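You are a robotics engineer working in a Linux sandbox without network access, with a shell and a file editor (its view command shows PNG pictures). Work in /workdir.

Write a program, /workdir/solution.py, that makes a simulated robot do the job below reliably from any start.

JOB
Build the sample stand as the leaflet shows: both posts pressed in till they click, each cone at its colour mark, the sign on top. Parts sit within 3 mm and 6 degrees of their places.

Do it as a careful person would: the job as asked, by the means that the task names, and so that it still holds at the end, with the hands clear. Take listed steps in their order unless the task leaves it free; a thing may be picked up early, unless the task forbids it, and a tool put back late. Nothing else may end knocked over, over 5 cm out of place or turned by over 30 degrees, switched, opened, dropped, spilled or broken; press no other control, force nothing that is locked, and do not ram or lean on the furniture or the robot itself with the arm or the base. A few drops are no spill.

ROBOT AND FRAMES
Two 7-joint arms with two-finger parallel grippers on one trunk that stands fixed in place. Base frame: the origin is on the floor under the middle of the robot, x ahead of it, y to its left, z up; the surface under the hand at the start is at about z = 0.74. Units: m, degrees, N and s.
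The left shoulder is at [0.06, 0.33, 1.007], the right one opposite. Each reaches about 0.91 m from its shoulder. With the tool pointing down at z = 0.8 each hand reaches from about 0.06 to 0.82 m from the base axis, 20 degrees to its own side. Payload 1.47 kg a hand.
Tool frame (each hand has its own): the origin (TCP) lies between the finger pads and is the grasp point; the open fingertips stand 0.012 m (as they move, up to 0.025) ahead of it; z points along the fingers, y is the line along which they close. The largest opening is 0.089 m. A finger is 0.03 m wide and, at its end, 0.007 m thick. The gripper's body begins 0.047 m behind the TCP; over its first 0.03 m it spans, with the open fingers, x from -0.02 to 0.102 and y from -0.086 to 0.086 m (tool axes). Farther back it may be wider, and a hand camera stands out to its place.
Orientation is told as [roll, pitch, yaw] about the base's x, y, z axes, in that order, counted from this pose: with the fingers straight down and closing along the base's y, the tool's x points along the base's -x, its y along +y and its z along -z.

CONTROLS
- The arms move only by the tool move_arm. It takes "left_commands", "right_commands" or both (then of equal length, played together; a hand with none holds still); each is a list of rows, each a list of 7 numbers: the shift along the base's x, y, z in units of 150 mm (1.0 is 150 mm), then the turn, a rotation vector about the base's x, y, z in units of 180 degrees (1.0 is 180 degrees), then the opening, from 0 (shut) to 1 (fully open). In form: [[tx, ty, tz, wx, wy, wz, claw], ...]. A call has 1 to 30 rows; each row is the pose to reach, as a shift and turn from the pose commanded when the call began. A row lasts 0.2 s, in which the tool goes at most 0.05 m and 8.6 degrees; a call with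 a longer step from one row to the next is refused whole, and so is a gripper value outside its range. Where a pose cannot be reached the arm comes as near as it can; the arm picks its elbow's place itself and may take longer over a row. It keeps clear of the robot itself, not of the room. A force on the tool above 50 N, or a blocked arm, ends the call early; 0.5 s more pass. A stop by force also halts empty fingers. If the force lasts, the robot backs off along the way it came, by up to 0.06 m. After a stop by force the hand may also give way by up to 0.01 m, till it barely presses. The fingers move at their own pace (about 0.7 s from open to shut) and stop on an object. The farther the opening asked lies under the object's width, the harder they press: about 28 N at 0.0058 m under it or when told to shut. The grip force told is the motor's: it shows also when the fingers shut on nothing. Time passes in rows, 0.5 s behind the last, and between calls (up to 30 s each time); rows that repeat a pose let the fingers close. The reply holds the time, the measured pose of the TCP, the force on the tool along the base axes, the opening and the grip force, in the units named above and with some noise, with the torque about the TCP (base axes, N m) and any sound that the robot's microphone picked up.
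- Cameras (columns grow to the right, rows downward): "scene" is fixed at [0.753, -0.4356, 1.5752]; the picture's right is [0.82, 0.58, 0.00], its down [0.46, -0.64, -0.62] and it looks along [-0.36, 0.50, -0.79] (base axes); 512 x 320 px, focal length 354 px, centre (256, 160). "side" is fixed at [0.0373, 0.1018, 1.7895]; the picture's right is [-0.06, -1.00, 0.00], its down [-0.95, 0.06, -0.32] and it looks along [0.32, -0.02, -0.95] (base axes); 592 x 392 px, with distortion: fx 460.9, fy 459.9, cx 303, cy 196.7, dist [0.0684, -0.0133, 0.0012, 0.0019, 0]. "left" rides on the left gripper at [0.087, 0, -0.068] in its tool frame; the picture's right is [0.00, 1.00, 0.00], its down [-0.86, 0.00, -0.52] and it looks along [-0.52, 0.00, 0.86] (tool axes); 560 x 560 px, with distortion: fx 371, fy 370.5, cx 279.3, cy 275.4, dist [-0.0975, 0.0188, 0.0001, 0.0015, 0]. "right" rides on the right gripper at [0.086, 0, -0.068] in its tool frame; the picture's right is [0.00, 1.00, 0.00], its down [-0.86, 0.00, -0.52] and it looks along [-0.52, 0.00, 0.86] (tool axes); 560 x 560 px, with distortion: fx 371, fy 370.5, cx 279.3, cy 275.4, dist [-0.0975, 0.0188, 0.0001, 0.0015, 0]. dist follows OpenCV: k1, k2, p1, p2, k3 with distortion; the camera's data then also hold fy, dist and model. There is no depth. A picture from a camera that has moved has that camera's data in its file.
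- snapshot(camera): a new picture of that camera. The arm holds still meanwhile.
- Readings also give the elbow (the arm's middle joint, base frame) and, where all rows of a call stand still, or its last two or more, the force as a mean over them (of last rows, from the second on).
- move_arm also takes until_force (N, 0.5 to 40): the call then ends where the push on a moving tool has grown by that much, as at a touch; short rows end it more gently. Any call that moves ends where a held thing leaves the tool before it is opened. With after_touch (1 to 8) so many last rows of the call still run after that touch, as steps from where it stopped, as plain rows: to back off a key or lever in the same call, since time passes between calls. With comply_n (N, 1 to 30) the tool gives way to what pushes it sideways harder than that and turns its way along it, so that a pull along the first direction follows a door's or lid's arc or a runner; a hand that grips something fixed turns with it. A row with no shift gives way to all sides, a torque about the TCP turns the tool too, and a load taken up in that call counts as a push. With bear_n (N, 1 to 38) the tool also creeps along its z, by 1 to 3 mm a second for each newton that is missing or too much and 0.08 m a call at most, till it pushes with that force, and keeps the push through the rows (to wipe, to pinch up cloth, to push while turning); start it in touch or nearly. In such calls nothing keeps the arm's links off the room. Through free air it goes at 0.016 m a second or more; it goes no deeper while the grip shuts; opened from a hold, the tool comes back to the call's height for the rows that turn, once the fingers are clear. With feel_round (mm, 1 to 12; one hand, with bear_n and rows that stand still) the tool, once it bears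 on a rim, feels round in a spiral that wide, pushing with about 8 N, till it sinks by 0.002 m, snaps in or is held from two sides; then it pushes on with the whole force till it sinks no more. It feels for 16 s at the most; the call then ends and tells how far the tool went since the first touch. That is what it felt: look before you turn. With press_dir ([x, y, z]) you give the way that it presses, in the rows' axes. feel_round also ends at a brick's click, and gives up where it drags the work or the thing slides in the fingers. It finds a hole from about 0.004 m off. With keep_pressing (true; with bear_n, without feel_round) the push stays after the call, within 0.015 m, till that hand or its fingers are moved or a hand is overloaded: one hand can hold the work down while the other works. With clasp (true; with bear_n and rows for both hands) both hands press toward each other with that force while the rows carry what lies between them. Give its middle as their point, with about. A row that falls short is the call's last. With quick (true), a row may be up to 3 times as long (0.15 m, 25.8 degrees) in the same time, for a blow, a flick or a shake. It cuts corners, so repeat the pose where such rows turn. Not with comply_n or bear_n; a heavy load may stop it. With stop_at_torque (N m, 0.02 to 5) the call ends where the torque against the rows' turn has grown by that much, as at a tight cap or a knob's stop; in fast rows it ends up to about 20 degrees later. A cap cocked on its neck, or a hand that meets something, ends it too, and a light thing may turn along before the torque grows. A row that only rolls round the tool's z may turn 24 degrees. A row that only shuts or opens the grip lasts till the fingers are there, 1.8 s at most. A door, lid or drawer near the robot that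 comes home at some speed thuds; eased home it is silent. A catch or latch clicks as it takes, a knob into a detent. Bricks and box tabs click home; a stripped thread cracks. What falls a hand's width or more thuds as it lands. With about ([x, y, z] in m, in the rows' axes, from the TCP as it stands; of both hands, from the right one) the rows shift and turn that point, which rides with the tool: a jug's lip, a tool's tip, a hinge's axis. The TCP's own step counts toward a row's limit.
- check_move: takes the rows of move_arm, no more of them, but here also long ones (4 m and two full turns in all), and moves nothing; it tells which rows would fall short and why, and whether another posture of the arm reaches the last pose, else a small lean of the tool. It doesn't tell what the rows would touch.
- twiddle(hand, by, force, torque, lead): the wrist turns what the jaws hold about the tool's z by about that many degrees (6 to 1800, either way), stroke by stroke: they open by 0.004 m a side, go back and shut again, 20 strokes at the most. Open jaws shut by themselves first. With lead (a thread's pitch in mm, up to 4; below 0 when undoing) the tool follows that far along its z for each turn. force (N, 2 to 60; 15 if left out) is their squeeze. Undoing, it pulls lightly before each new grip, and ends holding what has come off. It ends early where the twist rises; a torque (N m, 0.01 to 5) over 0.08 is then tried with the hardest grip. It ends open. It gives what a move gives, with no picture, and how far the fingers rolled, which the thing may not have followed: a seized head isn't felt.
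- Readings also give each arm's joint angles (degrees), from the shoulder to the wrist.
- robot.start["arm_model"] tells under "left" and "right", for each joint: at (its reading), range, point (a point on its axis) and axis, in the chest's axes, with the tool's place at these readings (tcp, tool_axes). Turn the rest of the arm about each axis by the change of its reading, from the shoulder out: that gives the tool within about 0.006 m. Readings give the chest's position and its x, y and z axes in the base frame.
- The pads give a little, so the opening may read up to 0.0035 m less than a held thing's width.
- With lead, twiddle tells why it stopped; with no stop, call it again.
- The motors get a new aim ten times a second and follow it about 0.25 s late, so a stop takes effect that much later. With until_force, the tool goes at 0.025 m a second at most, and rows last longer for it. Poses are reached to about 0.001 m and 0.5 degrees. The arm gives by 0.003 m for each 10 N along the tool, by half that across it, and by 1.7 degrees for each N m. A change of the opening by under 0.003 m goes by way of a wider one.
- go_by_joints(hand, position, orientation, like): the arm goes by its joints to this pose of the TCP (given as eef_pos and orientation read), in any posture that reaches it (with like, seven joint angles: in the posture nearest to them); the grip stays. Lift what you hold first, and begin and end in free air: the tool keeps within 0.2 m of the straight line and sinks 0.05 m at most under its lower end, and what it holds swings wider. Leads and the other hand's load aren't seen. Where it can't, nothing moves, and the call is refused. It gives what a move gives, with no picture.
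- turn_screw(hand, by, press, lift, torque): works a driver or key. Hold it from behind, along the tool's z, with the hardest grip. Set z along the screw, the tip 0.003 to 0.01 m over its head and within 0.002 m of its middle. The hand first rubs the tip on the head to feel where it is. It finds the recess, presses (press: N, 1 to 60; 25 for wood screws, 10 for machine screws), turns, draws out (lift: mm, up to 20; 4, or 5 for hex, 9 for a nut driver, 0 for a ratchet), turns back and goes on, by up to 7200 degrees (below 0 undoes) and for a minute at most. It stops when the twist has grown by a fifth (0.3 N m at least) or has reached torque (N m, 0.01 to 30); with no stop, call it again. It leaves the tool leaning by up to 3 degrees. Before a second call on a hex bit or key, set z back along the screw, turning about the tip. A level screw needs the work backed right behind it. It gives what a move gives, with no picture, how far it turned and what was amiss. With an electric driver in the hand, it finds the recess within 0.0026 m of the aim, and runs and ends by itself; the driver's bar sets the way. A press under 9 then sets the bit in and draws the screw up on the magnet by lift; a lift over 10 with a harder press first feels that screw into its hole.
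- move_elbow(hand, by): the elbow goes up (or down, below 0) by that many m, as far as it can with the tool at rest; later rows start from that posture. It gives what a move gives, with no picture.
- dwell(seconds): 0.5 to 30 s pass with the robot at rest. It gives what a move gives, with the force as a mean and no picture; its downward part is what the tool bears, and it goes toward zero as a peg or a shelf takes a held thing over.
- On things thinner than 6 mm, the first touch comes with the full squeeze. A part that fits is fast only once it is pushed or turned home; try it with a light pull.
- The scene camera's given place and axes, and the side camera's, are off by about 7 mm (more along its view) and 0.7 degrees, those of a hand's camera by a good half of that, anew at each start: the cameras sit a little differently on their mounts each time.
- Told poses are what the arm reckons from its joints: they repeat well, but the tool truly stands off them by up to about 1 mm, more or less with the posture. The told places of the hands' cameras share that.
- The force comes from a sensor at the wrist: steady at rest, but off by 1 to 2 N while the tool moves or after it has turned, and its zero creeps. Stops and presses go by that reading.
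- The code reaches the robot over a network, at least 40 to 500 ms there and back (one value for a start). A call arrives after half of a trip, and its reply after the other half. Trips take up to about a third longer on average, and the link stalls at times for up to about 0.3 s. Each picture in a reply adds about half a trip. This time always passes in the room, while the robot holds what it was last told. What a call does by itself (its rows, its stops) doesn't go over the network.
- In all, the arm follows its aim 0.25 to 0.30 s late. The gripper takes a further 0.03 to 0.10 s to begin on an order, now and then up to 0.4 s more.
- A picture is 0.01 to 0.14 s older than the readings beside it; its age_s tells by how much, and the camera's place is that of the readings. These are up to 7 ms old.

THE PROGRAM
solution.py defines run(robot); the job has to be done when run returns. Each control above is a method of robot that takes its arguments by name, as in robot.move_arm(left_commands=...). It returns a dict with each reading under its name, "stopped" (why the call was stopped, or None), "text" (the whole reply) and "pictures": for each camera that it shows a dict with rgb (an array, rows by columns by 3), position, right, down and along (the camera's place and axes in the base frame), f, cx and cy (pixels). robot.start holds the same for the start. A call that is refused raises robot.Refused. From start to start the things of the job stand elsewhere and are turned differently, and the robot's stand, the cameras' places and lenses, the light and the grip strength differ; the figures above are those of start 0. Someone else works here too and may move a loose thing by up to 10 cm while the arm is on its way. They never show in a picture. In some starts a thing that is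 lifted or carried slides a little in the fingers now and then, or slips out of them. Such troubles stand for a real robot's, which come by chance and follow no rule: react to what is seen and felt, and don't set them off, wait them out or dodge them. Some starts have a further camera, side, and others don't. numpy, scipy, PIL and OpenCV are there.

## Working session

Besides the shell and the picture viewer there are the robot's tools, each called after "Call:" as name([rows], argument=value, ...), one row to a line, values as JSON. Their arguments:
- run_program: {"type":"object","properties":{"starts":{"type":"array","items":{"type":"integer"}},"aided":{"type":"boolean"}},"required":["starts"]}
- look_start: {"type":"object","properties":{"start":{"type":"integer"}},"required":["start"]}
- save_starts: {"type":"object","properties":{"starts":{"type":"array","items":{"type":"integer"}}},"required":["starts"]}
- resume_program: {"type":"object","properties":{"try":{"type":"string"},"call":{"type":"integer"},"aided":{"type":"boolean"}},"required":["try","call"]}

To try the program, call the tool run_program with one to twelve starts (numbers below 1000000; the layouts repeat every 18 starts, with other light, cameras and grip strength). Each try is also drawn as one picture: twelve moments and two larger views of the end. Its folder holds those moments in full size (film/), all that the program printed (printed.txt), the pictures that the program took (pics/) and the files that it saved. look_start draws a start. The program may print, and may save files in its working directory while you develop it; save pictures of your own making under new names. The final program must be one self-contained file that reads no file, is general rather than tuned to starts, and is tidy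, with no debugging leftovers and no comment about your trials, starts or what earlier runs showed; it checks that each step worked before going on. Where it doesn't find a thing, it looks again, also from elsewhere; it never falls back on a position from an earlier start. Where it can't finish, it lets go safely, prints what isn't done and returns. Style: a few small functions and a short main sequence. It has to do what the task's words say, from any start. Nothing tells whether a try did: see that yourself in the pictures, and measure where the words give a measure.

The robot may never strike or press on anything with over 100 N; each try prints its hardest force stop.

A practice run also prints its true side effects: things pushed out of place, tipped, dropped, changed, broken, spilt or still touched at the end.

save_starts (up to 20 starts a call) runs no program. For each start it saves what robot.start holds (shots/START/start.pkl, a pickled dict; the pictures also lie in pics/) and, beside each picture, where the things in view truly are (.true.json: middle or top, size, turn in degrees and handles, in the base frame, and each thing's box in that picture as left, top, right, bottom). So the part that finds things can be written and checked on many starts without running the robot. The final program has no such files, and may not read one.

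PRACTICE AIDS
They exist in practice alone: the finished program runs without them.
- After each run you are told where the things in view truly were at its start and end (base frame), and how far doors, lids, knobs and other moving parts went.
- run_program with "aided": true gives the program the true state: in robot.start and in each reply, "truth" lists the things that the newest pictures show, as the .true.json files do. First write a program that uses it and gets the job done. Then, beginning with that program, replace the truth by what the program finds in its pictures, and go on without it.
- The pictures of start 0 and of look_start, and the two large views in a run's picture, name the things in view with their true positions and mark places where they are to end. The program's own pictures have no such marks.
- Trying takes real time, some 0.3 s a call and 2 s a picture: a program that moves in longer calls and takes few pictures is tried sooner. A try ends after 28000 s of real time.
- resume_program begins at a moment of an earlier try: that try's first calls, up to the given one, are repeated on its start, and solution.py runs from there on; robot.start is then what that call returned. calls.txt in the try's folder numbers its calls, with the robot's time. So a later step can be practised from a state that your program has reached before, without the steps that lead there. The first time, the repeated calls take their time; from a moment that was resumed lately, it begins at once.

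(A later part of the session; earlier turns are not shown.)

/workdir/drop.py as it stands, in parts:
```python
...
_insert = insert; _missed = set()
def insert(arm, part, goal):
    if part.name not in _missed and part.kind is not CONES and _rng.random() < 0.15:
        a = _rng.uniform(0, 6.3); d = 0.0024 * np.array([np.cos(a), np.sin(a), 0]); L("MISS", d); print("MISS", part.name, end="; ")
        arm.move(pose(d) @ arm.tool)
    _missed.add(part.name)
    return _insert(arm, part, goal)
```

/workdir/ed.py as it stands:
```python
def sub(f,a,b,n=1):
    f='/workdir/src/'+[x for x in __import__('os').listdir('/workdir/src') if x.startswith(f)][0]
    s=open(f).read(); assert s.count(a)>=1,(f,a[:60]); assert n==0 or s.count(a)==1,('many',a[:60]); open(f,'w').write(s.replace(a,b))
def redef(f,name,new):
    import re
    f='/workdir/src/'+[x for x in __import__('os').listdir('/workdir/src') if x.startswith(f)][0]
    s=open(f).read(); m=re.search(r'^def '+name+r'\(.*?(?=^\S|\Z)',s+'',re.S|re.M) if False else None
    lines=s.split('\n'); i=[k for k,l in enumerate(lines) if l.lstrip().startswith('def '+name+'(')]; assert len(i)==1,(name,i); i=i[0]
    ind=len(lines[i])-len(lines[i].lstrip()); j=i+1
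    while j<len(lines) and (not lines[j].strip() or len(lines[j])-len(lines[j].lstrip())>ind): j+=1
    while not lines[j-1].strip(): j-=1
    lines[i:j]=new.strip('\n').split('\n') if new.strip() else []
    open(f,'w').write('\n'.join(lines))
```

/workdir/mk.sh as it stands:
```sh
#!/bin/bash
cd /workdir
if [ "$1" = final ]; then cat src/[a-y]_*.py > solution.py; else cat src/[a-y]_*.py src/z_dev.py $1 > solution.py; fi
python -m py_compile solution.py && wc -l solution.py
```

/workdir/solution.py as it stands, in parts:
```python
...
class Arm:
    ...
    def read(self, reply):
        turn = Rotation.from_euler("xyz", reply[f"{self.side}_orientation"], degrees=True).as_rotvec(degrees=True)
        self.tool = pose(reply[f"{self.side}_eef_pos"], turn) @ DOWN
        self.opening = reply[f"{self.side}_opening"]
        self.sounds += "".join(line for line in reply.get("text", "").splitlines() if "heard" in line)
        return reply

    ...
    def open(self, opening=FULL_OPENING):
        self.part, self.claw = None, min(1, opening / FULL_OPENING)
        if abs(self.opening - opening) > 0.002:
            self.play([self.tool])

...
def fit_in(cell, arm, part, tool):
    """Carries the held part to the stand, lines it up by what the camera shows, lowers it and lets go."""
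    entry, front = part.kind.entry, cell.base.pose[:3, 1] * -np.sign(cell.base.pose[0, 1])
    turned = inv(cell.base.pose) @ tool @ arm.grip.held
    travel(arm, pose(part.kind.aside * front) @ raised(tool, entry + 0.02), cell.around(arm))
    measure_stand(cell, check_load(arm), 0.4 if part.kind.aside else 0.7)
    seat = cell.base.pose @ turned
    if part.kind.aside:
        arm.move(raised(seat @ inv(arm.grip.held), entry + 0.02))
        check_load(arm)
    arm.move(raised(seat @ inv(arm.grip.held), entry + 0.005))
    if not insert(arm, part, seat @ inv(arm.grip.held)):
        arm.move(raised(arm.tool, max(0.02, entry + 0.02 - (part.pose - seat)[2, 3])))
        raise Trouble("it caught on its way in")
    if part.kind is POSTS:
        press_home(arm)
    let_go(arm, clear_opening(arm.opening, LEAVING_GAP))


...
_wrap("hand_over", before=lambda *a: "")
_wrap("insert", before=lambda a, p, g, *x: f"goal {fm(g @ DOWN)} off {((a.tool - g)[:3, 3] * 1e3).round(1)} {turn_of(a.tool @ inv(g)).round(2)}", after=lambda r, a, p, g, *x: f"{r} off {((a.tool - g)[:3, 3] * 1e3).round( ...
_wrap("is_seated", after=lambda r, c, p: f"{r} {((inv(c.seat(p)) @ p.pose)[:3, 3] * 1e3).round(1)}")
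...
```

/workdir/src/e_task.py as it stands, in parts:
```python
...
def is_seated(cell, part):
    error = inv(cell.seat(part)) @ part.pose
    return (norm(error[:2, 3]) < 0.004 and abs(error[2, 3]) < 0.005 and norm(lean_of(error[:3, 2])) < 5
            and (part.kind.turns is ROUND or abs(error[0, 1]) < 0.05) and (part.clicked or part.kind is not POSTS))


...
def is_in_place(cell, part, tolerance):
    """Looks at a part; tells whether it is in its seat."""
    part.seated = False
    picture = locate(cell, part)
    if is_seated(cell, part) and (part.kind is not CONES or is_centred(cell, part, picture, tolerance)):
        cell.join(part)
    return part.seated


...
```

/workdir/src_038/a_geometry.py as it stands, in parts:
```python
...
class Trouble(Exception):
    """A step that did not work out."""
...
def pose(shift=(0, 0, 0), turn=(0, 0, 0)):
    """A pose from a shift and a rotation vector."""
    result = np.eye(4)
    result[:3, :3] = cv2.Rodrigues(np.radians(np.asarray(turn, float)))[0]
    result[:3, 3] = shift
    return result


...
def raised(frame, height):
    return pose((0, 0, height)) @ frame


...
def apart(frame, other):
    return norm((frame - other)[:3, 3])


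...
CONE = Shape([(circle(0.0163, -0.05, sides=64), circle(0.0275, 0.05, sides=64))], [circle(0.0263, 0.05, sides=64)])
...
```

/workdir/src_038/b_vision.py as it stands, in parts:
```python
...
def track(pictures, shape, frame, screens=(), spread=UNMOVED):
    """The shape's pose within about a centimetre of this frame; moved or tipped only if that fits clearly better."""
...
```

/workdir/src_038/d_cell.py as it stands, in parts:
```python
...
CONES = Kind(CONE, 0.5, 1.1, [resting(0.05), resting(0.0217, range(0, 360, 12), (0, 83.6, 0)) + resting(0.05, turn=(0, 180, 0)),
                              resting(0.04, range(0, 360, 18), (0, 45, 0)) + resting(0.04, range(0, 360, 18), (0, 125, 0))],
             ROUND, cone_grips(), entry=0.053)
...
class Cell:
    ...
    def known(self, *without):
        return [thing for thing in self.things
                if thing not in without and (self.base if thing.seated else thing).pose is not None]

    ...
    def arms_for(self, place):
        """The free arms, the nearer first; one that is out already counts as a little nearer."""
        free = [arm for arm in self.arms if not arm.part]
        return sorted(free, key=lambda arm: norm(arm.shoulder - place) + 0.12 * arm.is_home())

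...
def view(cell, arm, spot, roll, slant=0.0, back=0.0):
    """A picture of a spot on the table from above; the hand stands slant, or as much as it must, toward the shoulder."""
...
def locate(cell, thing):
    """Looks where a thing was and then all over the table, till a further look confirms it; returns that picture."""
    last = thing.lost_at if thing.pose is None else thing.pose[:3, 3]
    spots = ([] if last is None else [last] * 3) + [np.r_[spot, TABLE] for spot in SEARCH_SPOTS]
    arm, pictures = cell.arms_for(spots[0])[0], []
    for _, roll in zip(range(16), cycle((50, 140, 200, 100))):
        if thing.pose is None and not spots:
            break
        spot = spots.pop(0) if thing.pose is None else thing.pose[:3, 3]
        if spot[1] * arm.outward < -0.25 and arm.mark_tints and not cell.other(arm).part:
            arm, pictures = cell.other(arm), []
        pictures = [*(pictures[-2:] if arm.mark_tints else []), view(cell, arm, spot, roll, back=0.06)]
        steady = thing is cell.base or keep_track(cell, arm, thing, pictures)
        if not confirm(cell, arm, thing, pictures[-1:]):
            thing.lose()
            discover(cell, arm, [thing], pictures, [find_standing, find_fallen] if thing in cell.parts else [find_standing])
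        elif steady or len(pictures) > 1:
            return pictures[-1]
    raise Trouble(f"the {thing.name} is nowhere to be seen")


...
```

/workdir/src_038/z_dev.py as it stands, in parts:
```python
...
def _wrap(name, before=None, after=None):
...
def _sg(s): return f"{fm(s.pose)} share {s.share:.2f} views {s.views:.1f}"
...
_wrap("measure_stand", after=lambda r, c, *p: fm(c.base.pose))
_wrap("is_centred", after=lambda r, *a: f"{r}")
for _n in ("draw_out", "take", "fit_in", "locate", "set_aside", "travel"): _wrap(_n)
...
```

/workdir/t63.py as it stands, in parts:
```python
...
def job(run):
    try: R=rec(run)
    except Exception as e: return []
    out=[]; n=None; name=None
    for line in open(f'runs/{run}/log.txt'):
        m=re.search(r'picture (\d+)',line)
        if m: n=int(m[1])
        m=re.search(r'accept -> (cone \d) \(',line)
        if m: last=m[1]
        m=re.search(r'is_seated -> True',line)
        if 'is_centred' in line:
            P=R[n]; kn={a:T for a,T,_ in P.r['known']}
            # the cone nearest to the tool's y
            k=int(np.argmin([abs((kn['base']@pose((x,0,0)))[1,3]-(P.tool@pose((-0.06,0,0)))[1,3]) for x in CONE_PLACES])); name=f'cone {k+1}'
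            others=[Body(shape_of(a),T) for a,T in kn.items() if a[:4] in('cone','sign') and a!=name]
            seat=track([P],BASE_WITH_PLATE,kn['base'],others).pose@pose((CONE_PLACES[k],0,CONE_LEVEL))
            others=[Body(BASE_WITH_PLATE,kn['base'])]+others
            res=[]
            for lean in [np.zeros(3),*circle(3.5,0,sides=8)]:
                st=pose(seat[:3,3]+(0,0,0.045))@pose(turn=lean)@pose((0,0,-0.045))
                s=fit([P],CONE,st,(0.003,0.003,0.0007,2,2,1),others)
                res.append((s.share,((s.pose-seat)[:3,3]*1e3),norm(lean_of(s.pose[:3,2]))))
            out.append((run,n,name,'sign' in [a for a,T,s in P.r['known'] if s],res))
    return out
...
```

```bash
cd /workdir && python - <<'E'
from ed import *
redef('e','is_centred','''
def is_centred(cell, cone, tolerance):
    """Whether a cone stands in the middle of its hole, seen so slantwise that its foot shows under the plate."""
    place = cone.pose[:3, 3]
    picture = view(cell, cell.arms_for(place)[0], place, 40, slant=0.15, back=0.04)
    seat = track([picture], cell.base.shape, cell.base.pose, cell.known(cell.base)).pose @ cone.seat
    level = raised(cone.pose, (seat - cone.pose)[2, 3])
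    return apart(fit([picture], CONE, level, (0.005, 0.005, 0.0007, 5, 5, 1), cell.known(cone)).pose, seat) < tolerance
''')
sub('e','''    picture = locate(cell, part)
    if is_seated(cell, part) and (part.kind is not CONES or is_centred(cell, part, picture, tolerance)):''','''    locate(cell, part)
    if is_seated(cell, part) and (part.kind is not CONES or is_centred(cell, part, tolerance)):''')
sub('d','''till a further look confirms it; returns that picture."""''','''till a further look confirms it."""''')
sub('d','''            return pictures[-1]
    raise Trouble(f"the {thing.name} is nowhere''','''            return
    raise Trouble(f"the {thing.name} is nowhere''')
sub('z','''_wrap("is_centred", after=lambda r, *a: f"{r}")''','''_wrap("is_centred", after=lambda r, *a: f"{r} {a[1].name} tol {a[2]:.4f} at {_st['fit']}")
_fit = fit
def fit(p, sh, *a, **k):
    r = _fit(p, sh, *a, **k); _st["fit"] = _sg(r) if sh is CONE else None; return r''')
E
grep -n "locate(" src/*.py; python res.py 038_start47 375 "_skip.clear(); _skip += ['post 1', 'post 2', 'hole plate']"
```

```text
src/d_cell.py:237:def locate(cell, thing):
src/d_cell.py:275:        locate(cell, cell.base)
src/d_cell.py:283:    locate(cell, cell.base)
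src/d_cell.py:294:            locate(cell, part)
src/e_task.py:202:        locate(cell, cell.base)
src/e_task.py:321:    locate(cell, part)
src/e_task.py:334:            locate(cell, cell.base)
1425 solution.py
picture 95 [('post 1', True), ('post 2', True), ('hole plate', True), ('cone 2', True), ('cone 3', True)]
```

Call:
resume_program(try="038_start47", call=375)

```text
start 47: the program ran to its end; ended at 994 s after 91 calls; force stops 0; side effects: none; picture: runs/040_start47/film.png
truly, at the start (base frame, m): white hole plate middle [0.29, 0.11, 0.768], turned -90.0 degrees; red sample cone middle [0.471, -0.332, 0.802], turned -54.0 degrees; cream sample cone middle [0.385, -0.22, 0.802], turned -90.0 degrees; green sample cone middle [0.568, -0.25, 0.802], turned 80.0 degrees; header sign middle [0.311, -0.161, 0.778], turned -91.0 degrees; wooden post middle [0.405, 0.16, 0.835], turned -90.0 degrees; wooden post middle [0.495, 0.16, 0.835], turned -90.0 degrees; slate stand base middle [0.435, -0.03, 0.762], turned -90.0 degrees; sample kit board middle [0.405, -0.03, 0.754], turned -90.0 degrees; stand leaflet middle [0.754, -0.015, 0.873], turned -93.0 degrees
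truly, at the end (base frame, m): white hole plate middle [0.436, -0.03, 0.821], turned -90.0 degrees; red sample cone middle [0.435, 0.033, 0.822], turned -164.0 degrees; cream sample cone middle [0.435, -0.03, 0.822], turned 95.0 degrees; green sample cone middle [0.435, -0.091, 0.822], turned -166.0 degrees; header sign middle [0.435, -0.03, 0.933], turned -90.0 degrees; wooden post middle [0.435, 0.078, 0.84], turned -105.0 degrees; wooden post middle [0.435, -0.138, 0.84], turned -166.0 degrees; blue tape gun middle [0.399, 0.579, 0.769], turned 10.0 degrees; address label middle [0.58, 0.715, 0.815], turned -90.0 degrees
The stand is built.
calls 91 pictures 31 clock 994.0 cpu 14
```

```bash
cd /workdir && grep -n "is_centred\|mount ===\|TROUBLE\|plan_pick" runs/040_start47/log.txt | cut -c1-170; ./mk.sh
```

```text
1:[0 0s cpu1] mount =========== cone 1
14:[4 841s cpu2] is_centred -> True cone 1 tol 0.0020 at (0.4343,0.0317,0.8227) tilt0.1 yaw-90.0 share 0.89 views 0.7
15:[4 841s cpu2] mount =========== cone 2
30:[8 847s cpu2] is_centred -> True cone 2 tol 0.0020 at (0.4337,-0.0300,0.8226) tilt0.2 yaw-90.0 share 0.78 views 0.7
31:[8 847s cpu2] mount =========== cone 3
44:[12 853s cpu3] is_centred -> False cone 3 tol 0.0020 at (0.4366,-0.0923,0.8226) tilt3.2 yaw-90.0 share 0.85 views 0.7
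45:[13 853s cpu5] plan_pick -> left grip 0 (0.4344,-0.0914,0.8681) tilt0.0 yaw-90.0
87:[39 908s cpu7] is_centred -> True cone 3 tol 0.0025 at (0.4359,-0.0916,0.8230) tilt1.7 yaw-90.2 share 0.82 views 0.7
88:[39 908s cpu7] mount =========== cone 1
101:[43 914s cpu8] is_centred -> True cone 1 tol 0.0020 at (0.4351,0.0318,0.8229) tilt0.1 yaw-90.1 share 0.92 views 0.7
102:[43 914s cpu8] mount =========== cone 2
117:[47 921s cpu9] is_centred -> True cone 2 tol 0.0020 at (0.4349,-0.0305,0.8228) tilt0.3 yaw-90.1 share 0.87 views 0.7
118:[47 921s cpu9] mount =========== cone 3
131:[51 928s cpu9] is_centred -> True cone 3 tol 0.0020 at (0.4339,-0.0907,0.8226) tilt0.3 yaw-90.1 share 0.81 views 0.7
132:[51 928s cpu9] mount =========== sign
140:[56 937s cpu10] plan_pick -> right grip 0 (0.3112,-0.1229,0.7953) tilt0.0 yaw-90.8
184:[82 977s cpu13] is_centred -> True cone 1 tol 0.0030 at (0.4350,0.0332,0.8227) tilt0.5 yaw-90.0 share 0.85 views 0.7
195:[86 983s cpu14] is_centred -> True cone 2 tol 0.0030 at (0.4343,-0.0302,0.8227) tilt0.2 yaw-90.0 share 0.85 views 0.7
206:[90 989s cpu14] is_centred -> True cone 3 tol 0.0030 at (0.4348,-0.0905,0.8229) tilt0.3 yaw-90.0 share 0.80 views 0.7
1398 solution.py
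```

```bash
cd /workdir && ./mk.sh final && python - <<'E'
import ast,collections
s=open('solution.py').read(); t=ast.parse(s)
loads=collections.Counter(n.id for n in ast.walk(t) if isinstance(n,ast.Name) and isinstance(n.ctx,ast.Load))
attrs=collections.Counter(n.attr for n in ast.walk(t) if isinstance(n,ast.Attribute) and isinstance(n.ctx,ast.Load))
for n in ast.walk(t):
    if isinstance(n,(ast.FunctionDef,ast.ClassDef)) and not loads[n.name] and not attrs[n.name] and n.name not in('run','__init__'): print('unused def',n.name)
    if isinstance(n,ast.Attribute) and isinstance(n.ctx,ast.Store) and not attrs[n.attr]: print('unused attr',n.attr)
    if isinstance(n,(ast.Import,ast.ImportFrom)):
        for a in n.names:
            if not loads[a.asname or a.name]: print('unused import',a.name)
for n in t.body:
    if isinstance(n,ast.Assign):
        for x in ast.walk(n):
            if isinstance(x,ast.Name) and isinstance(x.ctx,ast.Store) and not loads[x.id]: print('unused global',x.id)
for f in ast.walk(t):
    if isinstance(f,ast.FunctionDef):
        l={n.id for n in ast.walk(f) if isinstance(n,ast.Name) and isinstance(n.ctx,ast.Load)}
        st={n.id for n in ast.walk(f) if isinstance(n,ast.Name) and isinstance(n.ctx,ast.Store)}|{a.arg for a in f.args.args}
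        if st-l-{'_','self'}: print(f.name,'unused local',st-l-{'_','self'})
        if f.end_lineno-f.lineno>24: print('long',f.name,f.end_lineno-f.lineno)
print('max line',max(map(len,s.split('\n'))), [i+1 for i,l in enumerate(s.split('\n')) if len(l)>130])
E
grep -n "open(\|pickle\|truth\|print(" solution.py | grep -v "arm.open\|self.open\|def open"; grep -n "#" solution.py
```

```text
1322 solution.py
insert unused local {'part'}
long __init__ 26
max line 130 []
1256:        print(f"{part.name}: {trouble}")
1315:        print("The stand is built.")
1317:        print(f"Stopped: {trouble}. Not in place:", ", ".join(part.name for part in cell.parts if not part.seated))
1322:        print(f"The hands could not be parked: {trouble}.")
28:# ---------------------------------------------------------------- poses
96:# ---------------------------------------------------------------- shapes
191:POST_PLACES, CONE_PLACES = (0.108, -0.108), (-0.062, 0, 0.062)  # along the base
192:POST_LEVEL, PLATE_LEVEL, CONE_LEVEL, SIGN_LEVEL = 0.0775, 0.059, 0.060, 0.171  # over the middle of the base
210:# the edges of the open fingertips that the hand's camera sees
224:    finger = (tip - 0.04, 0.015), (tip - 0.009, 0.0135), (tip, 0.007)  # where along it a finger is how thick
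244:# ---------------------------------------------------------------- seeing
246:Sighting = namedtuple("Sighting", "pose share views")  # share of the edges borne out; how many whole views they make
247:UNMOVED = (0.0015, 0.0015, 0.0007, 0.2, 0.2, 0.5)  # how far a pose may be off: shift and turn
378:        weight = strength * min(1, 50 * len(pictures) / (strength.sum() + 1))  # neighbouring points err together
391:    if len(pictures) > 1:  # each picture may be off by a little of its own
520:# ---------------------------------------------------------------- moving
531:        self.part = self.grip = None  # what the fingers hold, and how
535:        self.mount = inv(self.tool) @ pose(told["position"], axes.as_rotvec(degrees=True))  # the camera in the tool's axes
661:# ---------------------------------------------------------------- the things on the table
663:# held: the part's pose in the tool's axes; passes: hand-overs that it needs before it can be seated
665:# least_share, least_views: what a sighting needs; rests: how it stands, and how it may lie; turns: those that leave it the same
666:# entry: how far over its seat it engages; aside: how far off it is held for the camera to see the stand
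733:        self.seat = None if seat is None else pose(seat)  # in the base's axes
735:        self.lost_at, self.blocked = None, []  # where it was last; where the fingertips met something on their way to it
736:        self.drawn = []  # from where it has been drawn into the open
737:        self.doubt = 0  # grows with each sighting that a closer look does not bear out
755:        self.boards = []  # the board that the kit lies on, once it is found
813:# ---------------------------------------------------------------- finding
957:# ---------------------------------------------------------------- planning
959:TAKING_GAP, LEAVING_GAP = 0.009, 0.006  # between each pad and the part
1043:# ---------------------------------------------------------------- handling
1068:        part.blocked.append(tips(tool, grip.width))  # stands unless the grasp works
1297:    cones, spare_place = sorted(cell.cones, key=lambda cone: cone.pose[2, 2] > 0.9), cell.sign.pose  # lying ones first
```

```bash
cd /workdir && python - <<'E'
from ed import *
sub('e','def insert(arm, part, goal):\n    """Lowers the part','def insert(arm, goal):\n    """Lowers the held part')
sub('e','if not insert(arm, part, seat','if not insert(arm, seat')
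sub('z','before=lambda a, p, g, *x: f"goal','before=lambda a, g, *x: f"goal')
sub('z','after=lambda r, a, p, g, *x: f"{r} off','after=lambda r, a, g, *x: f"{r} off')
s=open('drop.py').read()
s=s.replace('def insert(arm, part, goal):\n','def insert(arm, goal):\n    part = arm.part\n').replace('_insert(arm, part, goal)','_insert(arm, goal)')
open('drop.py','w').write(s)
E
./mk.sh final && rm -rf src_041 && cp -r src src_041 && md5sum solution.py
```

```text
1322 solution.py
869eaa255b6b10922e074a70285bd93f  solution.py
```

Call:
run_program(starts=[100,101,102,103,104,105,106,107,108,109,110,111])

```text
start 100: the program ran to its end; ended at 462 s after 239 calls; force stops 0; side effects: none; picture: runs/041_start100/film.png
truly, at the start (base frame, m): white hole plate middle [0.29, 0.11, 0.768], turned -90.0 degrees; red sample cone middle [0.477, -0.328, 0.802], turned 6.0 degrees; cream sample cone middle [0.365, -0.256, 0.802], turned 95.0 degrees; green sample cone middle [0.563, -0.263, 0.802], turned 35.0 degrees; header sign middle [0.29, -0.18, 0.778], turned -90.0 degrees; wooden post middle [0.405, 0.16, 0.835], turned -90.0 degrees; wooden post middle [0.495, 0.16, 0.835], turned -90.0 degrees; slate stand base middle [0.435, -0.03, 0.762], turned -90.0 degrees; sample kit board middle [0.405, -0.03, 0.754], turned -90.0 degrees; stand leaflet middle [0.731, -0.081, 0.873], turned -85.0 degrees
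truly, at the end (base frame, m): white hole plate middle [0.435, -0.03, 0.821], turned -90.0 degrees; red sample cone middle [0.434, 0.031, 0.822], turned -171.0 degrees; cream sample cone middle [0.434, -0.031, 0.822], turned 124.0 degrees; green sample cone middle [0.435, -0.091, 0.822], turned 37.0 degrees; header sign middle [0.435, -0.03, 0.933], turned -90.0 degrees; wooden post middle [0.435, 0.078, 0.84], turned -109.0 degrees; wooden post middle [0.435, -0.138, 0.84], turned -123.0 degrees; blue tape gun middle [0.399, 0.579, 0.769], turned 10.0 degrees
The stand is built.

start 101: the program ran to its end; ended at 468 s after 239 calls; force stops 0; side effects: none; picture: runs/041_start101/film.png
truly, at the start (base frame, m): white hole plate middle [0.29, 0.11, 0.768], turned -90.0 degrees; red sample cone middle [0.471, -0.332, 0.802], turned -54.0 degrees; cream sample cone middle [0.385, -0.22, 0.802], turned -90.0 degrees; green sample cone middle [0.568, -0.25, 0.802], turned 80.0 degrees; header sign middle [0.311, -0.161, 0.778], turned -91.0 degrees; wooden post middle [0.405, 0.16, 0.835], turned -90.0 degrees; wooden post middle [0.495, 0.16, 0.835], turned -90.0 degrees; slate stand base middle [0.435, -0.03, 0.762], turned -90.0 degrees; sample kit board middle [0.405, -0.03, 0.754], turned -90.0 degrees; stand leaflet middle [0.754, -0.015, 0.873], turned -93.0 degrees
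truly, at the end (base frame, m): white hole plate middle [0.434, -0.031, 0.821], turned -90.0 degrees; red sample cone middle [0.434, 0.031, 0.822], turned 137.0 degrees; cream sample cone middle [0.433, -0.03, 0.822], turned -62.0 degrees; green sample cone middle [0.434, -0.092, 0.822], turned 85.0 degrees; header sign middle [0.435, -0.029, 0.933], turned -90.0 degrees; wooden post middle [0.435, 0.078, 0.84], turned -101.0 degrees; wooden post middle [0.435, -0.138, 0.84], turned -130.0 degrees; blue tape gun middle [0.399, 0.579, 0.769], turned 10.0 degrees; address label middle [0.58, 0.715, 0.815], turned -90.0 degrees
The stand is built.

start 102: the program ran to its end; ended at 626 s after 305 calls; force stops 0; side effects: none; picture: runs/041_start102/film.png
truly, at the start (base frame, m): white hole plate middle [0.29, 0.06, 0.768], turned -90.0 degrees; red sample cone middle [0.426, -0.409, 0.79], turned 103.0 degrees; cream sample cone middle [0.346, -0.284, 0.802], turned -169.0 degrees; green sample cone middle [0.511, -0.345, 0.802], turned -132.0 degrees; header sign middle [0.29, -0.23, 0.778], turned -90.0 degrees; wooden post middle [0.405, 0.11, 0.835], turned -90.0 degrees; wooden post middle [0.495, 0.11, 0.835], turned -90.0 degrees; stand leaflet middle [0.718, -0.196, 0.873], turned -82.0 degrees; slate stand base middle [0.435, -0.08, 0.762], turned -90.0 degrees; sample kit board middle [0.405, -0.08, 0.754], turned -90.0 degrees
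truly, at the end (base frame, m): white hole plate middle [0.434, -0.081, 0.821], turned -90.0 degrees; red sample cone middle [0.434, -0.019, 0.822], turned -61.0 degrees; cream sample cone middle [0.435, -0.08, 0.822], turned -140.0 degrees; green sample cone middle [0.433, -0.142, 0.822], turned 45.0 degrees; header sign middle [0.434, -0.08, 0.933], turned -90.0 degrees; wooden post middle [0.435, 0.028, 0.84], turned -100.0 degrees; wooden post middle [0.435, -0.188, 0.84], turned -122.0 degrees; blue tape gun middle [0.399, 0.529, 0.769], turned 10.0 degrees
cone 3: it slipped out of the fingers
sign: it slipped out of the fingers
The stand is built.

start 103: the program ran to its end; ended at 538 s after 266 calls; force stops 0; side effects: none; picture: runs/041_start103/film.png
truly, at the start (base frame, m): white hole plate middle [0.34, 0.11, 0.768], turned -90.0 degrees; red sample cone middle [0.478, -0.376, 0.79], turned 76.0 degrees; cream sample cone middle [0.398, -0.28, 0.802], turned -104.0 degrees; green sample cone middle [0.616, -0.253, 0.802], turned -45.0 degrees; header sign middle [0.34, -0.18, 0.778], turned -90.0 degrees; wooden post middle [0.455, 0.16, 0.835], turned -90.0 degrees; wooden post middle [0.545, 0.16, 0.835], turned -90.0 degrees; blue tape gun middle [0.449, 0.579, 0.769], turned 10.0 degrees; address label middle [0.63, 0.715, 0.815], turned -90.0 degrees; slate stand base middle [0.485, -0.03, 0.762], turned -90.0 degrees; sample kit board middle [0.455, -0.03, 0.754], turned -90.0 degrees; label feeder middle [0.656, 0.715, 0.777], turned -90.0 degrees; order carton right bottom flap middle [0.345, 0.86, 0.744], turned to -0.0 degrees (shut 90.0, open 0.0); order carton right wall middle [0.43, 0.86, 0.744],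 turned to 2.0 degrees (shut 90.0, open 0.0)
truly, at the end (base frame, m): white hole plate middle [0.485, -0.03, 0.821], turned -90.0 degrees; red sample cone middle [0.485, 0.031, 0.822], turned -95.0 degrees; cream sample cone middle [0.484, -0.029, 0.822], turned -76.0 degrees; green sample cone middle [0.486, -0.092, 0.822], turned -47.0 degrees; header sign middle [0.485, -0.029, 0.933], turned -90.0 degrees; wooden post middle [0.485, 0.078, 0.84], turned -88.0 degrees; wooden post middle [0.485, -0.138, 0.84], turned -131.0 degrees; blue tape gun middle [0.449, 0.579, 0.769], turned 10.0 degrees
truly, parts that move: order carton right bottom flap turns from 90 (shut) to 0 (open) degrees: -0 at the start, -0 to -0 on the way, -0 at the end; order carton right wall turns from 90 (shut) to 0 (open) degrees: 2 at the start, 2 to 2 on the way, 2 at the end
The stand is built.

start 104: the program ran to its end; ended at 601 s after 255 calls; force stops 0; side effects: none; picture: runs/041_start104/film.png
truly, at the start (base frame, m): white hole plate middle [0.29, 0.16, 0.768], turned -90.0 degrees; red sample cone middle [0.486, -0.366, 0.761], turned 121.0 degrees; cream sample cone middle [0.385, -0.17, 0.802], turned -90.0 degrees; green sample cone middle [0.57, -0.216, 0.802], turned -10.0 degrees; header sign middle [0.29, -0.13, 0.778], turned -90.0 degrees; wooden post middle [0.405, 0.21, 0.835], turned -90.0 degrees; wooden post middle [0.495, 0.21, 0.835], turned -90.0 degrees; slate stand base middle [0.435, 0.02, 0.762], turned -90.0 degrees; sample kit board middle [0.405, 0.02, 0.754], turned -90.0 degrees
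truly, at the end (base frame, m): white hole plate middle [0.435, 0.019, 0.821], turned -90.0 degrees; red sample cone middle [0.434, 0.081, 0.822], turned -86.0 degrees; cream sample cone middle [0.435, 0.02, 0.822], turned -75.0 degrees; green sample cone middle [0.434, -0.043, 0.822], turned -12.0 degrees; header sign middle [0.435, 0.02, 0.933], turned -90.0 degrees; wooden post middle [0.435, 0.128, 0.84], turned -91.0 degrees; wooden post middle [0.435, -0.088, 0.84], turned -132.0 degrees; blue tape gun middle [0.399, 0.629, 0.769], turned 10.0 degrees
The stand is built.

start 105: the program ran to its end; ended at 557 s after 282 calls; force stops 0; side effects: none; picture: runs/041_start105/film.png
truly, at the start (base frame, m): white hole plate middle [0.29, 0.16, 0.768], turned -90.0 degrees; red sample cone middle [0.445, -0.245, 0.802], turned -90.0 degrees; cream sample cone middle [0.385, -0.17, 0.802], turned -90.0 degrees; green sample cone middle [0.568, -0.169, 0.802], turned -55.0 degrees; header sign middle [0.29, -0.13, 0.778], turned -90.0 degrees; wooden post middle [0.405, 0.21, 0.835], turned -90.0 degrees; wooden post middle [0.495, 0.21, 0.835], turned -90.0 degrees; slate stand base middle [0.435, 0.02, 0.762], turned -90.0 degrees; sample kit board middle [0.405, 0.02, 0.754], turned -90.0 degrees
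truly, at the end (base frame, m): white hole plate middle [0.436, 0.02, 0.821], turned -90.0 degrees; red sample cone middle [0.435, 0.082, 0.822], turned 79.0 degrees; cream sample cone middle [0.434, 0.022, 0.822], turned -77.0 degrees; green sample cone middle [0.435, -0.041, 0.822], turned -58.0 degrees; header sign middle [0.436, 0.021, 0.933], turned -90.0 degrees; wooden post middle [0.435, 0.128, 0.84], turned -94.0 degrees; wooden post middle [0.435, -0.088, 0.84], turned -133.0 degrees; blue tape gun middle [0.399, 0.629, 0.769], turned 10.0 degrees
hole plate: it slipped out of the fingers
The stand is built.

start 106: the program ran to its end; ended at 622 s after 270 calls; force stops 0; side effects: none; picture: runs/041_start106/film.png
truly, at the start (base frame, m): white hole plate middle [0.29, 0.16, 0.768], turned -90.0 degrees; red sample cone middle [0.471, -0.322, 0.79], turned 57.0 degrees; cream sample cone middle [0.385, -0.17, 0.802], turned -90.0 degrees; green sample cone middle [0.644, -0.108, 0.761], turned 108.0 degrees; header sign middle [0.29, -0.13, 0.778], turned -90.0 degrees; wooden post middle [0.405, 0.21, 0.835], turned -90.0 degrees; wooden post middle [0.495, 0.21, 0.835], turned -90.0 degrees; slate stand base middle [0.435, 0.02, 0.762], turned -90.0 degrees; sample kit board middle [0.405, 0.02, 0.754], turned -90.0 degrees; stand leaflet middle [0.71, 0.132, 0.873], turned -87.0 degrees
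truly, at the end (base frame, m): white hole plate middle [0.436, 0.021, 0.821], turned -90.0 degrees; red sample cone middle [0.436, 0.082, 0.822], turned -109.0 degrees; cream sample cone middle [0.435, 0.02, 0.822], turned -76.0 degrees; green sample cone middle [0.436, -0.041, 0.822], turned -137.0 degrees; header sign middle [0.435, 0.021, 0.933], turned -90.0 degrees; wooden post middle [0.435, 0.128, 0.84], turned -92.0 degrees; wooden post middle [0.435, -0.088, 0.84], turned -133.0 degrees; blue tape gun middle [0.399, 0.629, 0.769], turned 10.0 degrees
cone 3: the fingers met something on their way
The stand is built.

start 107: the program ran to its end; ended at 576 s after 271 calls; force stops 0; side effects: none; picture: runs/041_start107/film.png
truly, at the start (base frame, m): white hole plate middle [0.29, 0.16, 0.768], turned -90.0 degrees; red sample cone middle [0.465, -0.358, 0.761], turned -4.0 degrees; cream sample cone middle [0.443, -0.17, 0.802], turned -152.0 degrees; green sample cone middle [0.593, -0.208, 0.79], turned 94.0 degrees; header sign middle [0.29, -0.13, 0.778], turned -90.0 degrees; wooden post middle [0.405, 0.21, 0.835], turned -90.0 degrees; wooden post middle [0.495, 0.21, 0.835], turned -90.0 degrees; slate stand base middle [0.435, 0.02, 0.762], turned -90.0 degrees; sample kit board middle [0.405, 0.02, 0.754], turned -90.0 degrees
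truly, at the end (base frame, m): white hole plate middle [0.435, 0.019, 0.821], turned -90.0 degrees; red sample cone middle [0.435, 0.082, 0.822], turned -28.0 degrees; cream sample cone middle [0.435, 0.02, 0.822], turned -72.0 degrees; green sample cone middle [0.435, -0.041, 0.822], turned 74.0 degrees; header sign middle [0.435, 0.021, 0.933], turned -90.0 degrees; wooden post middle [0.435, 0.128, 0.84], turned -100.0 degrees; wooden post middle [0.435, -0.088, 0.84], turned -124.0 degrees; blue tape gun middle [0.399, 0.629, 0.769], turned 10.0 degrees
The stand is built.

start 108: the program ran to its end; ended at 486 s after 257 calls; force stops 0; side effects: none; picture: runs/041_start108/film.png
truly, at the start (base frame, m): white hole plate middle [0.29, 0.26, 0.768], turned -90.0 degrees; red sample cone middle [0.444, -0.27, 0.761], turned -160.0 degrees; cream sample cone middle [0.415, -0.102, 0.802], turned 120.0 degrees; green sample cone middle [0.599, -0.086, 0.79], turned -110.0 degrees; header sign middle [0.279, -0.019, 0.778], turned 71.0 degrees; wooden post middle [0.405, 0.31, 0.835], turned -90.0 degrees; wooden post middle [0.495, 0.31, 0.835], turned -90.0 degrees; slate stand base middle [0.435, 0.12, 0.762], turned -90.0 degrees; sample kit board middle [0.405, 0.12, 0.754], turned -90.0 degrees; stand leaflet middle [0.724, 0.243, 0.873], turned -85.0 degrees
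truly, at the end (base frame, m): white hole plate middle [0.435, 0.12, 0.821], turned -90.0 degrees; red sample cone middle [0.436, 0.182, 0.822], turned 75.0 degrees; cream sample cone middle [0.435, 0.12, 0.822], turned 122.0 degrees; green sample cone middle [0.435, 0.057, 0.822], turned -120.0 degrees; header sign middle [0.436, 0.12, 0.933], turned 90.0 degrees; wooden post middle [0.435, 0.228, 0.84], turned -91.0 degrees; wooden post middle [0.435, 0.012, 0.84], turned -124.0 degrees; blue tape gun middle [0.399, 0.729, 0.769], turned 10.0 degrees
The stand is built.

start 109: the program ran to its end; ended at 459 s after 239 calls; force stops 0; side effects: none; picture: runs/041_start109/film.png
truly, at the start (base frame, m): white hole plate middle [0.29, 0.11, 0.768], turned -90.0 degrees; red sample cone middle [0.469, -0.361, 0.79], turned -24.0 degrees; cream sample cone middle [0.406, -0.26, 0.802], turned 36.0 degrees; green sample cone middle [0.557, -0.242, 0.802], turned -5.0 degrees; header sign middle [0.29, -0.18, 0.778], turned -90.0 degrees; wooden post middle [0.405, 0.16, 0.835], turned -90.0 degrees; wooden post middle [0.495, 0.16, 0.835], turned -90.0 degrees; slate stand base middle [0.435, -0.03, 0.762], turned -90.0 degrees; sample kit board middle [0.405, -0.03, 0.754], turned -90.0 degrees; stand leaflet middle [0.727, 0.079, 0.873], turned -85.0 degrees
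truly, at the end (base frame, m): white hole plate middle [0.435, -0.03, 0.821], turned -90.0 degrees; red sample cone middle [0.434, 0.031, 0.822], turned 171.0 degrees; cream sample cone middle [0.435, -0.029, 0.822], turned 46.0 degrees; green sample cone middle [0.435, -0.091, 0.822], turned -6.0 degrees; header sign middle [0.435, -0.029, 0.933], turned -90.0 degrees; wooden post middle [0.435, 0.078, 0.84], turned -109.0 degrees; wooden post middle [0.435, -0.138, 0.84], turned -119.0 degrees; blue tape gun middle [0.399, 0.579, 0.769], turned 10.0 degrees; address label middle [0.58, 0.715, 0.815], turned -90.0 degrees
The stand is built.

start 110: the program ran to its end; ended at 482 s after 240 calls; force stops 0; side effects: none; picture: runs/041_start110/film.png
truly, at the start (base frame, m): white hole plate middle [0.39, 0.26, 0.768], turned -90.0 degrees; red sample cone middle [0.54, -0.242, 0.79], turned 45.0 degrees; cream sample cone middle [0.468, -0.141, 0.802], turned -38.0 degrees; green sample cone middle [0.588, -0.12, 0.802], turned -153.0 degrees; header sign middle [0.39, -0.03, 0.778], turned -90.0 degrees; wooden post middle [0.505, 0.31, 0.835], turned -90.0 degrees; wooden post middle [0.595, 0.31, 0.835], turned -90.0 degrees; slate stand base middle [0.535, 0.12, 0.762], turned -90.0 degrees; sample kit board middle [0.505, 0.12, 0.754], turned -90.0 degrees; stand leaflet middle [0.803, 0.161, 0.873], turned -94.0 degrees
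truly, at the end (base frame, m): white hole plate middle [0.536, 0.119, 0.821], turned -90.0 degrees; red sample cone middle [0.535, 0.182, 0.822], turned 45.0 degrees; cream sample cone middle [0.535, 0.121, 0.822], turned -23.0 degrees; green sample cone middle [0.535, 0.058, 0.822], turned -179.0 degrees; header sign middle [0.535, 0.119, 0.933], turned -90.0 degrees; wooden post middle [0.535, 0.228, 0.84], turned -104.0 degrees; wooden post middle [0.535, 0.012, 0.84], turned -123.0 degrees
The stand is built.

start 111: the program ran to its end; ended at 564 s after 285 calls; force stops 0; side effects: none; picture: runs/041_start111/film.png
truly, at the start (base frame, m): white hole plate middle [0.29, 0.21, 0.768], turned -90.0 degrees; red sample cone middle [0.473, -0.148, 0.802], turned 12.0 degrees; cream sample cone middle [0.385, -0.12, 0.802], turned -90.0 degrees; green sample cone middle [0.649, -0.121, 0.761], turned 93.0 degrees; header sign middle [0.309, -0.096, 0.778], turned 100.0 degrees; wooden post middle [0.405, 0.26, 0.835], turned -90.0 degrees; wooden post middle [0.495, 0.26, 0.835], turned -90.0 degrees; slate stand base middle [0.435, 0.07, 0.762], turned -90.0 degrees; sample kit board middle [0.405, 0.07, 0.754], turned -90.0 degrees; stand leaflet middle [0.74, 0.156, 0.873], turned -86.0 degrees
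truly, at the end (base frame, m): white hole plate middle [0.435, 0.07, 0.821], turned -90.0 degrees; red sample cone middle [0.436, 0.131, 0.822], turned 136.0 degrees; cream sample cone middle [0.435, 0.07, 0.822], turned -86.0 degrees; green sample cone middle [0.435, 0.008, 0.822], turned 131.0 degrees; header sign middle [0.435, 0.071, 0.933], turned 90.0 degrees; wooden post middle [0.435, 0.178, 0.84], turned -100.0 degrees; wooden post middle [0.435, -0.038, 0.84], turned -125.0 degrees; blue tape gun middle [0.399, 0.679, 0.769], turned 10.0 degrees
The stand is built.
```

```bash
cd /workdir && ls runs/041_start100 runs/041_start100/film runs/041_start100/pics | head -40; ls runs/041_start100/pics | tail -4; cat > t66.py <<'E'
import cv2,glob,sys,numpy as np
ims=[]
for d in sorted(glob.glob(f'runs/{sys.argv[1]}_*')):
    f=sorted(glob.glob(d+'/pics/*.png'))[-1]; im=cv2.imread(f)[::-1,::-1][110:500,30:530].copy()
    cv2.putText(im,d[5:],(5,380),0,0.7,(0,255,255),2); ims.append(cv2.resize(im,None,fx=0.8,fy=0.8,interpolation=cv2.INTER_AREA))
while len(ims)%4: ims.append(ims[0]*0)
cv2.imwrite('v/a.png',np.vstack([np.hstack(ims[i:i+4]) for i in range(0,len(ims),4)]))
E
python t66.py 041; md5sum solution.py
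```

```text
runs/041_start100:
calls.txt
film
film.png
pics
printed.txt
solution.py

runs/041_start100/film:
00_0s.png
01_28s.png
02_67s.png
03_90s.png
04_121s.png
05_152s.png
06_180s.png
07_226s.png
08_270s.png
09_320s.png
10_400s.png
11_462s.png

runs/041_start100/pics:
000_left.json
000_left.png
000_right.json
000_right.png
000_scene.json
000_scene.png
000_side.json
000_side.png
006_left.json
006_left.png
009_left.json
009_left.png
011_left.json
011_left.png
014_left.json
014_left.png
016_left.json
272_right.json
272_right.png
274_right.json
274_right.png
869eaa255b6b10922e074a70285bd93f  solution.py
```

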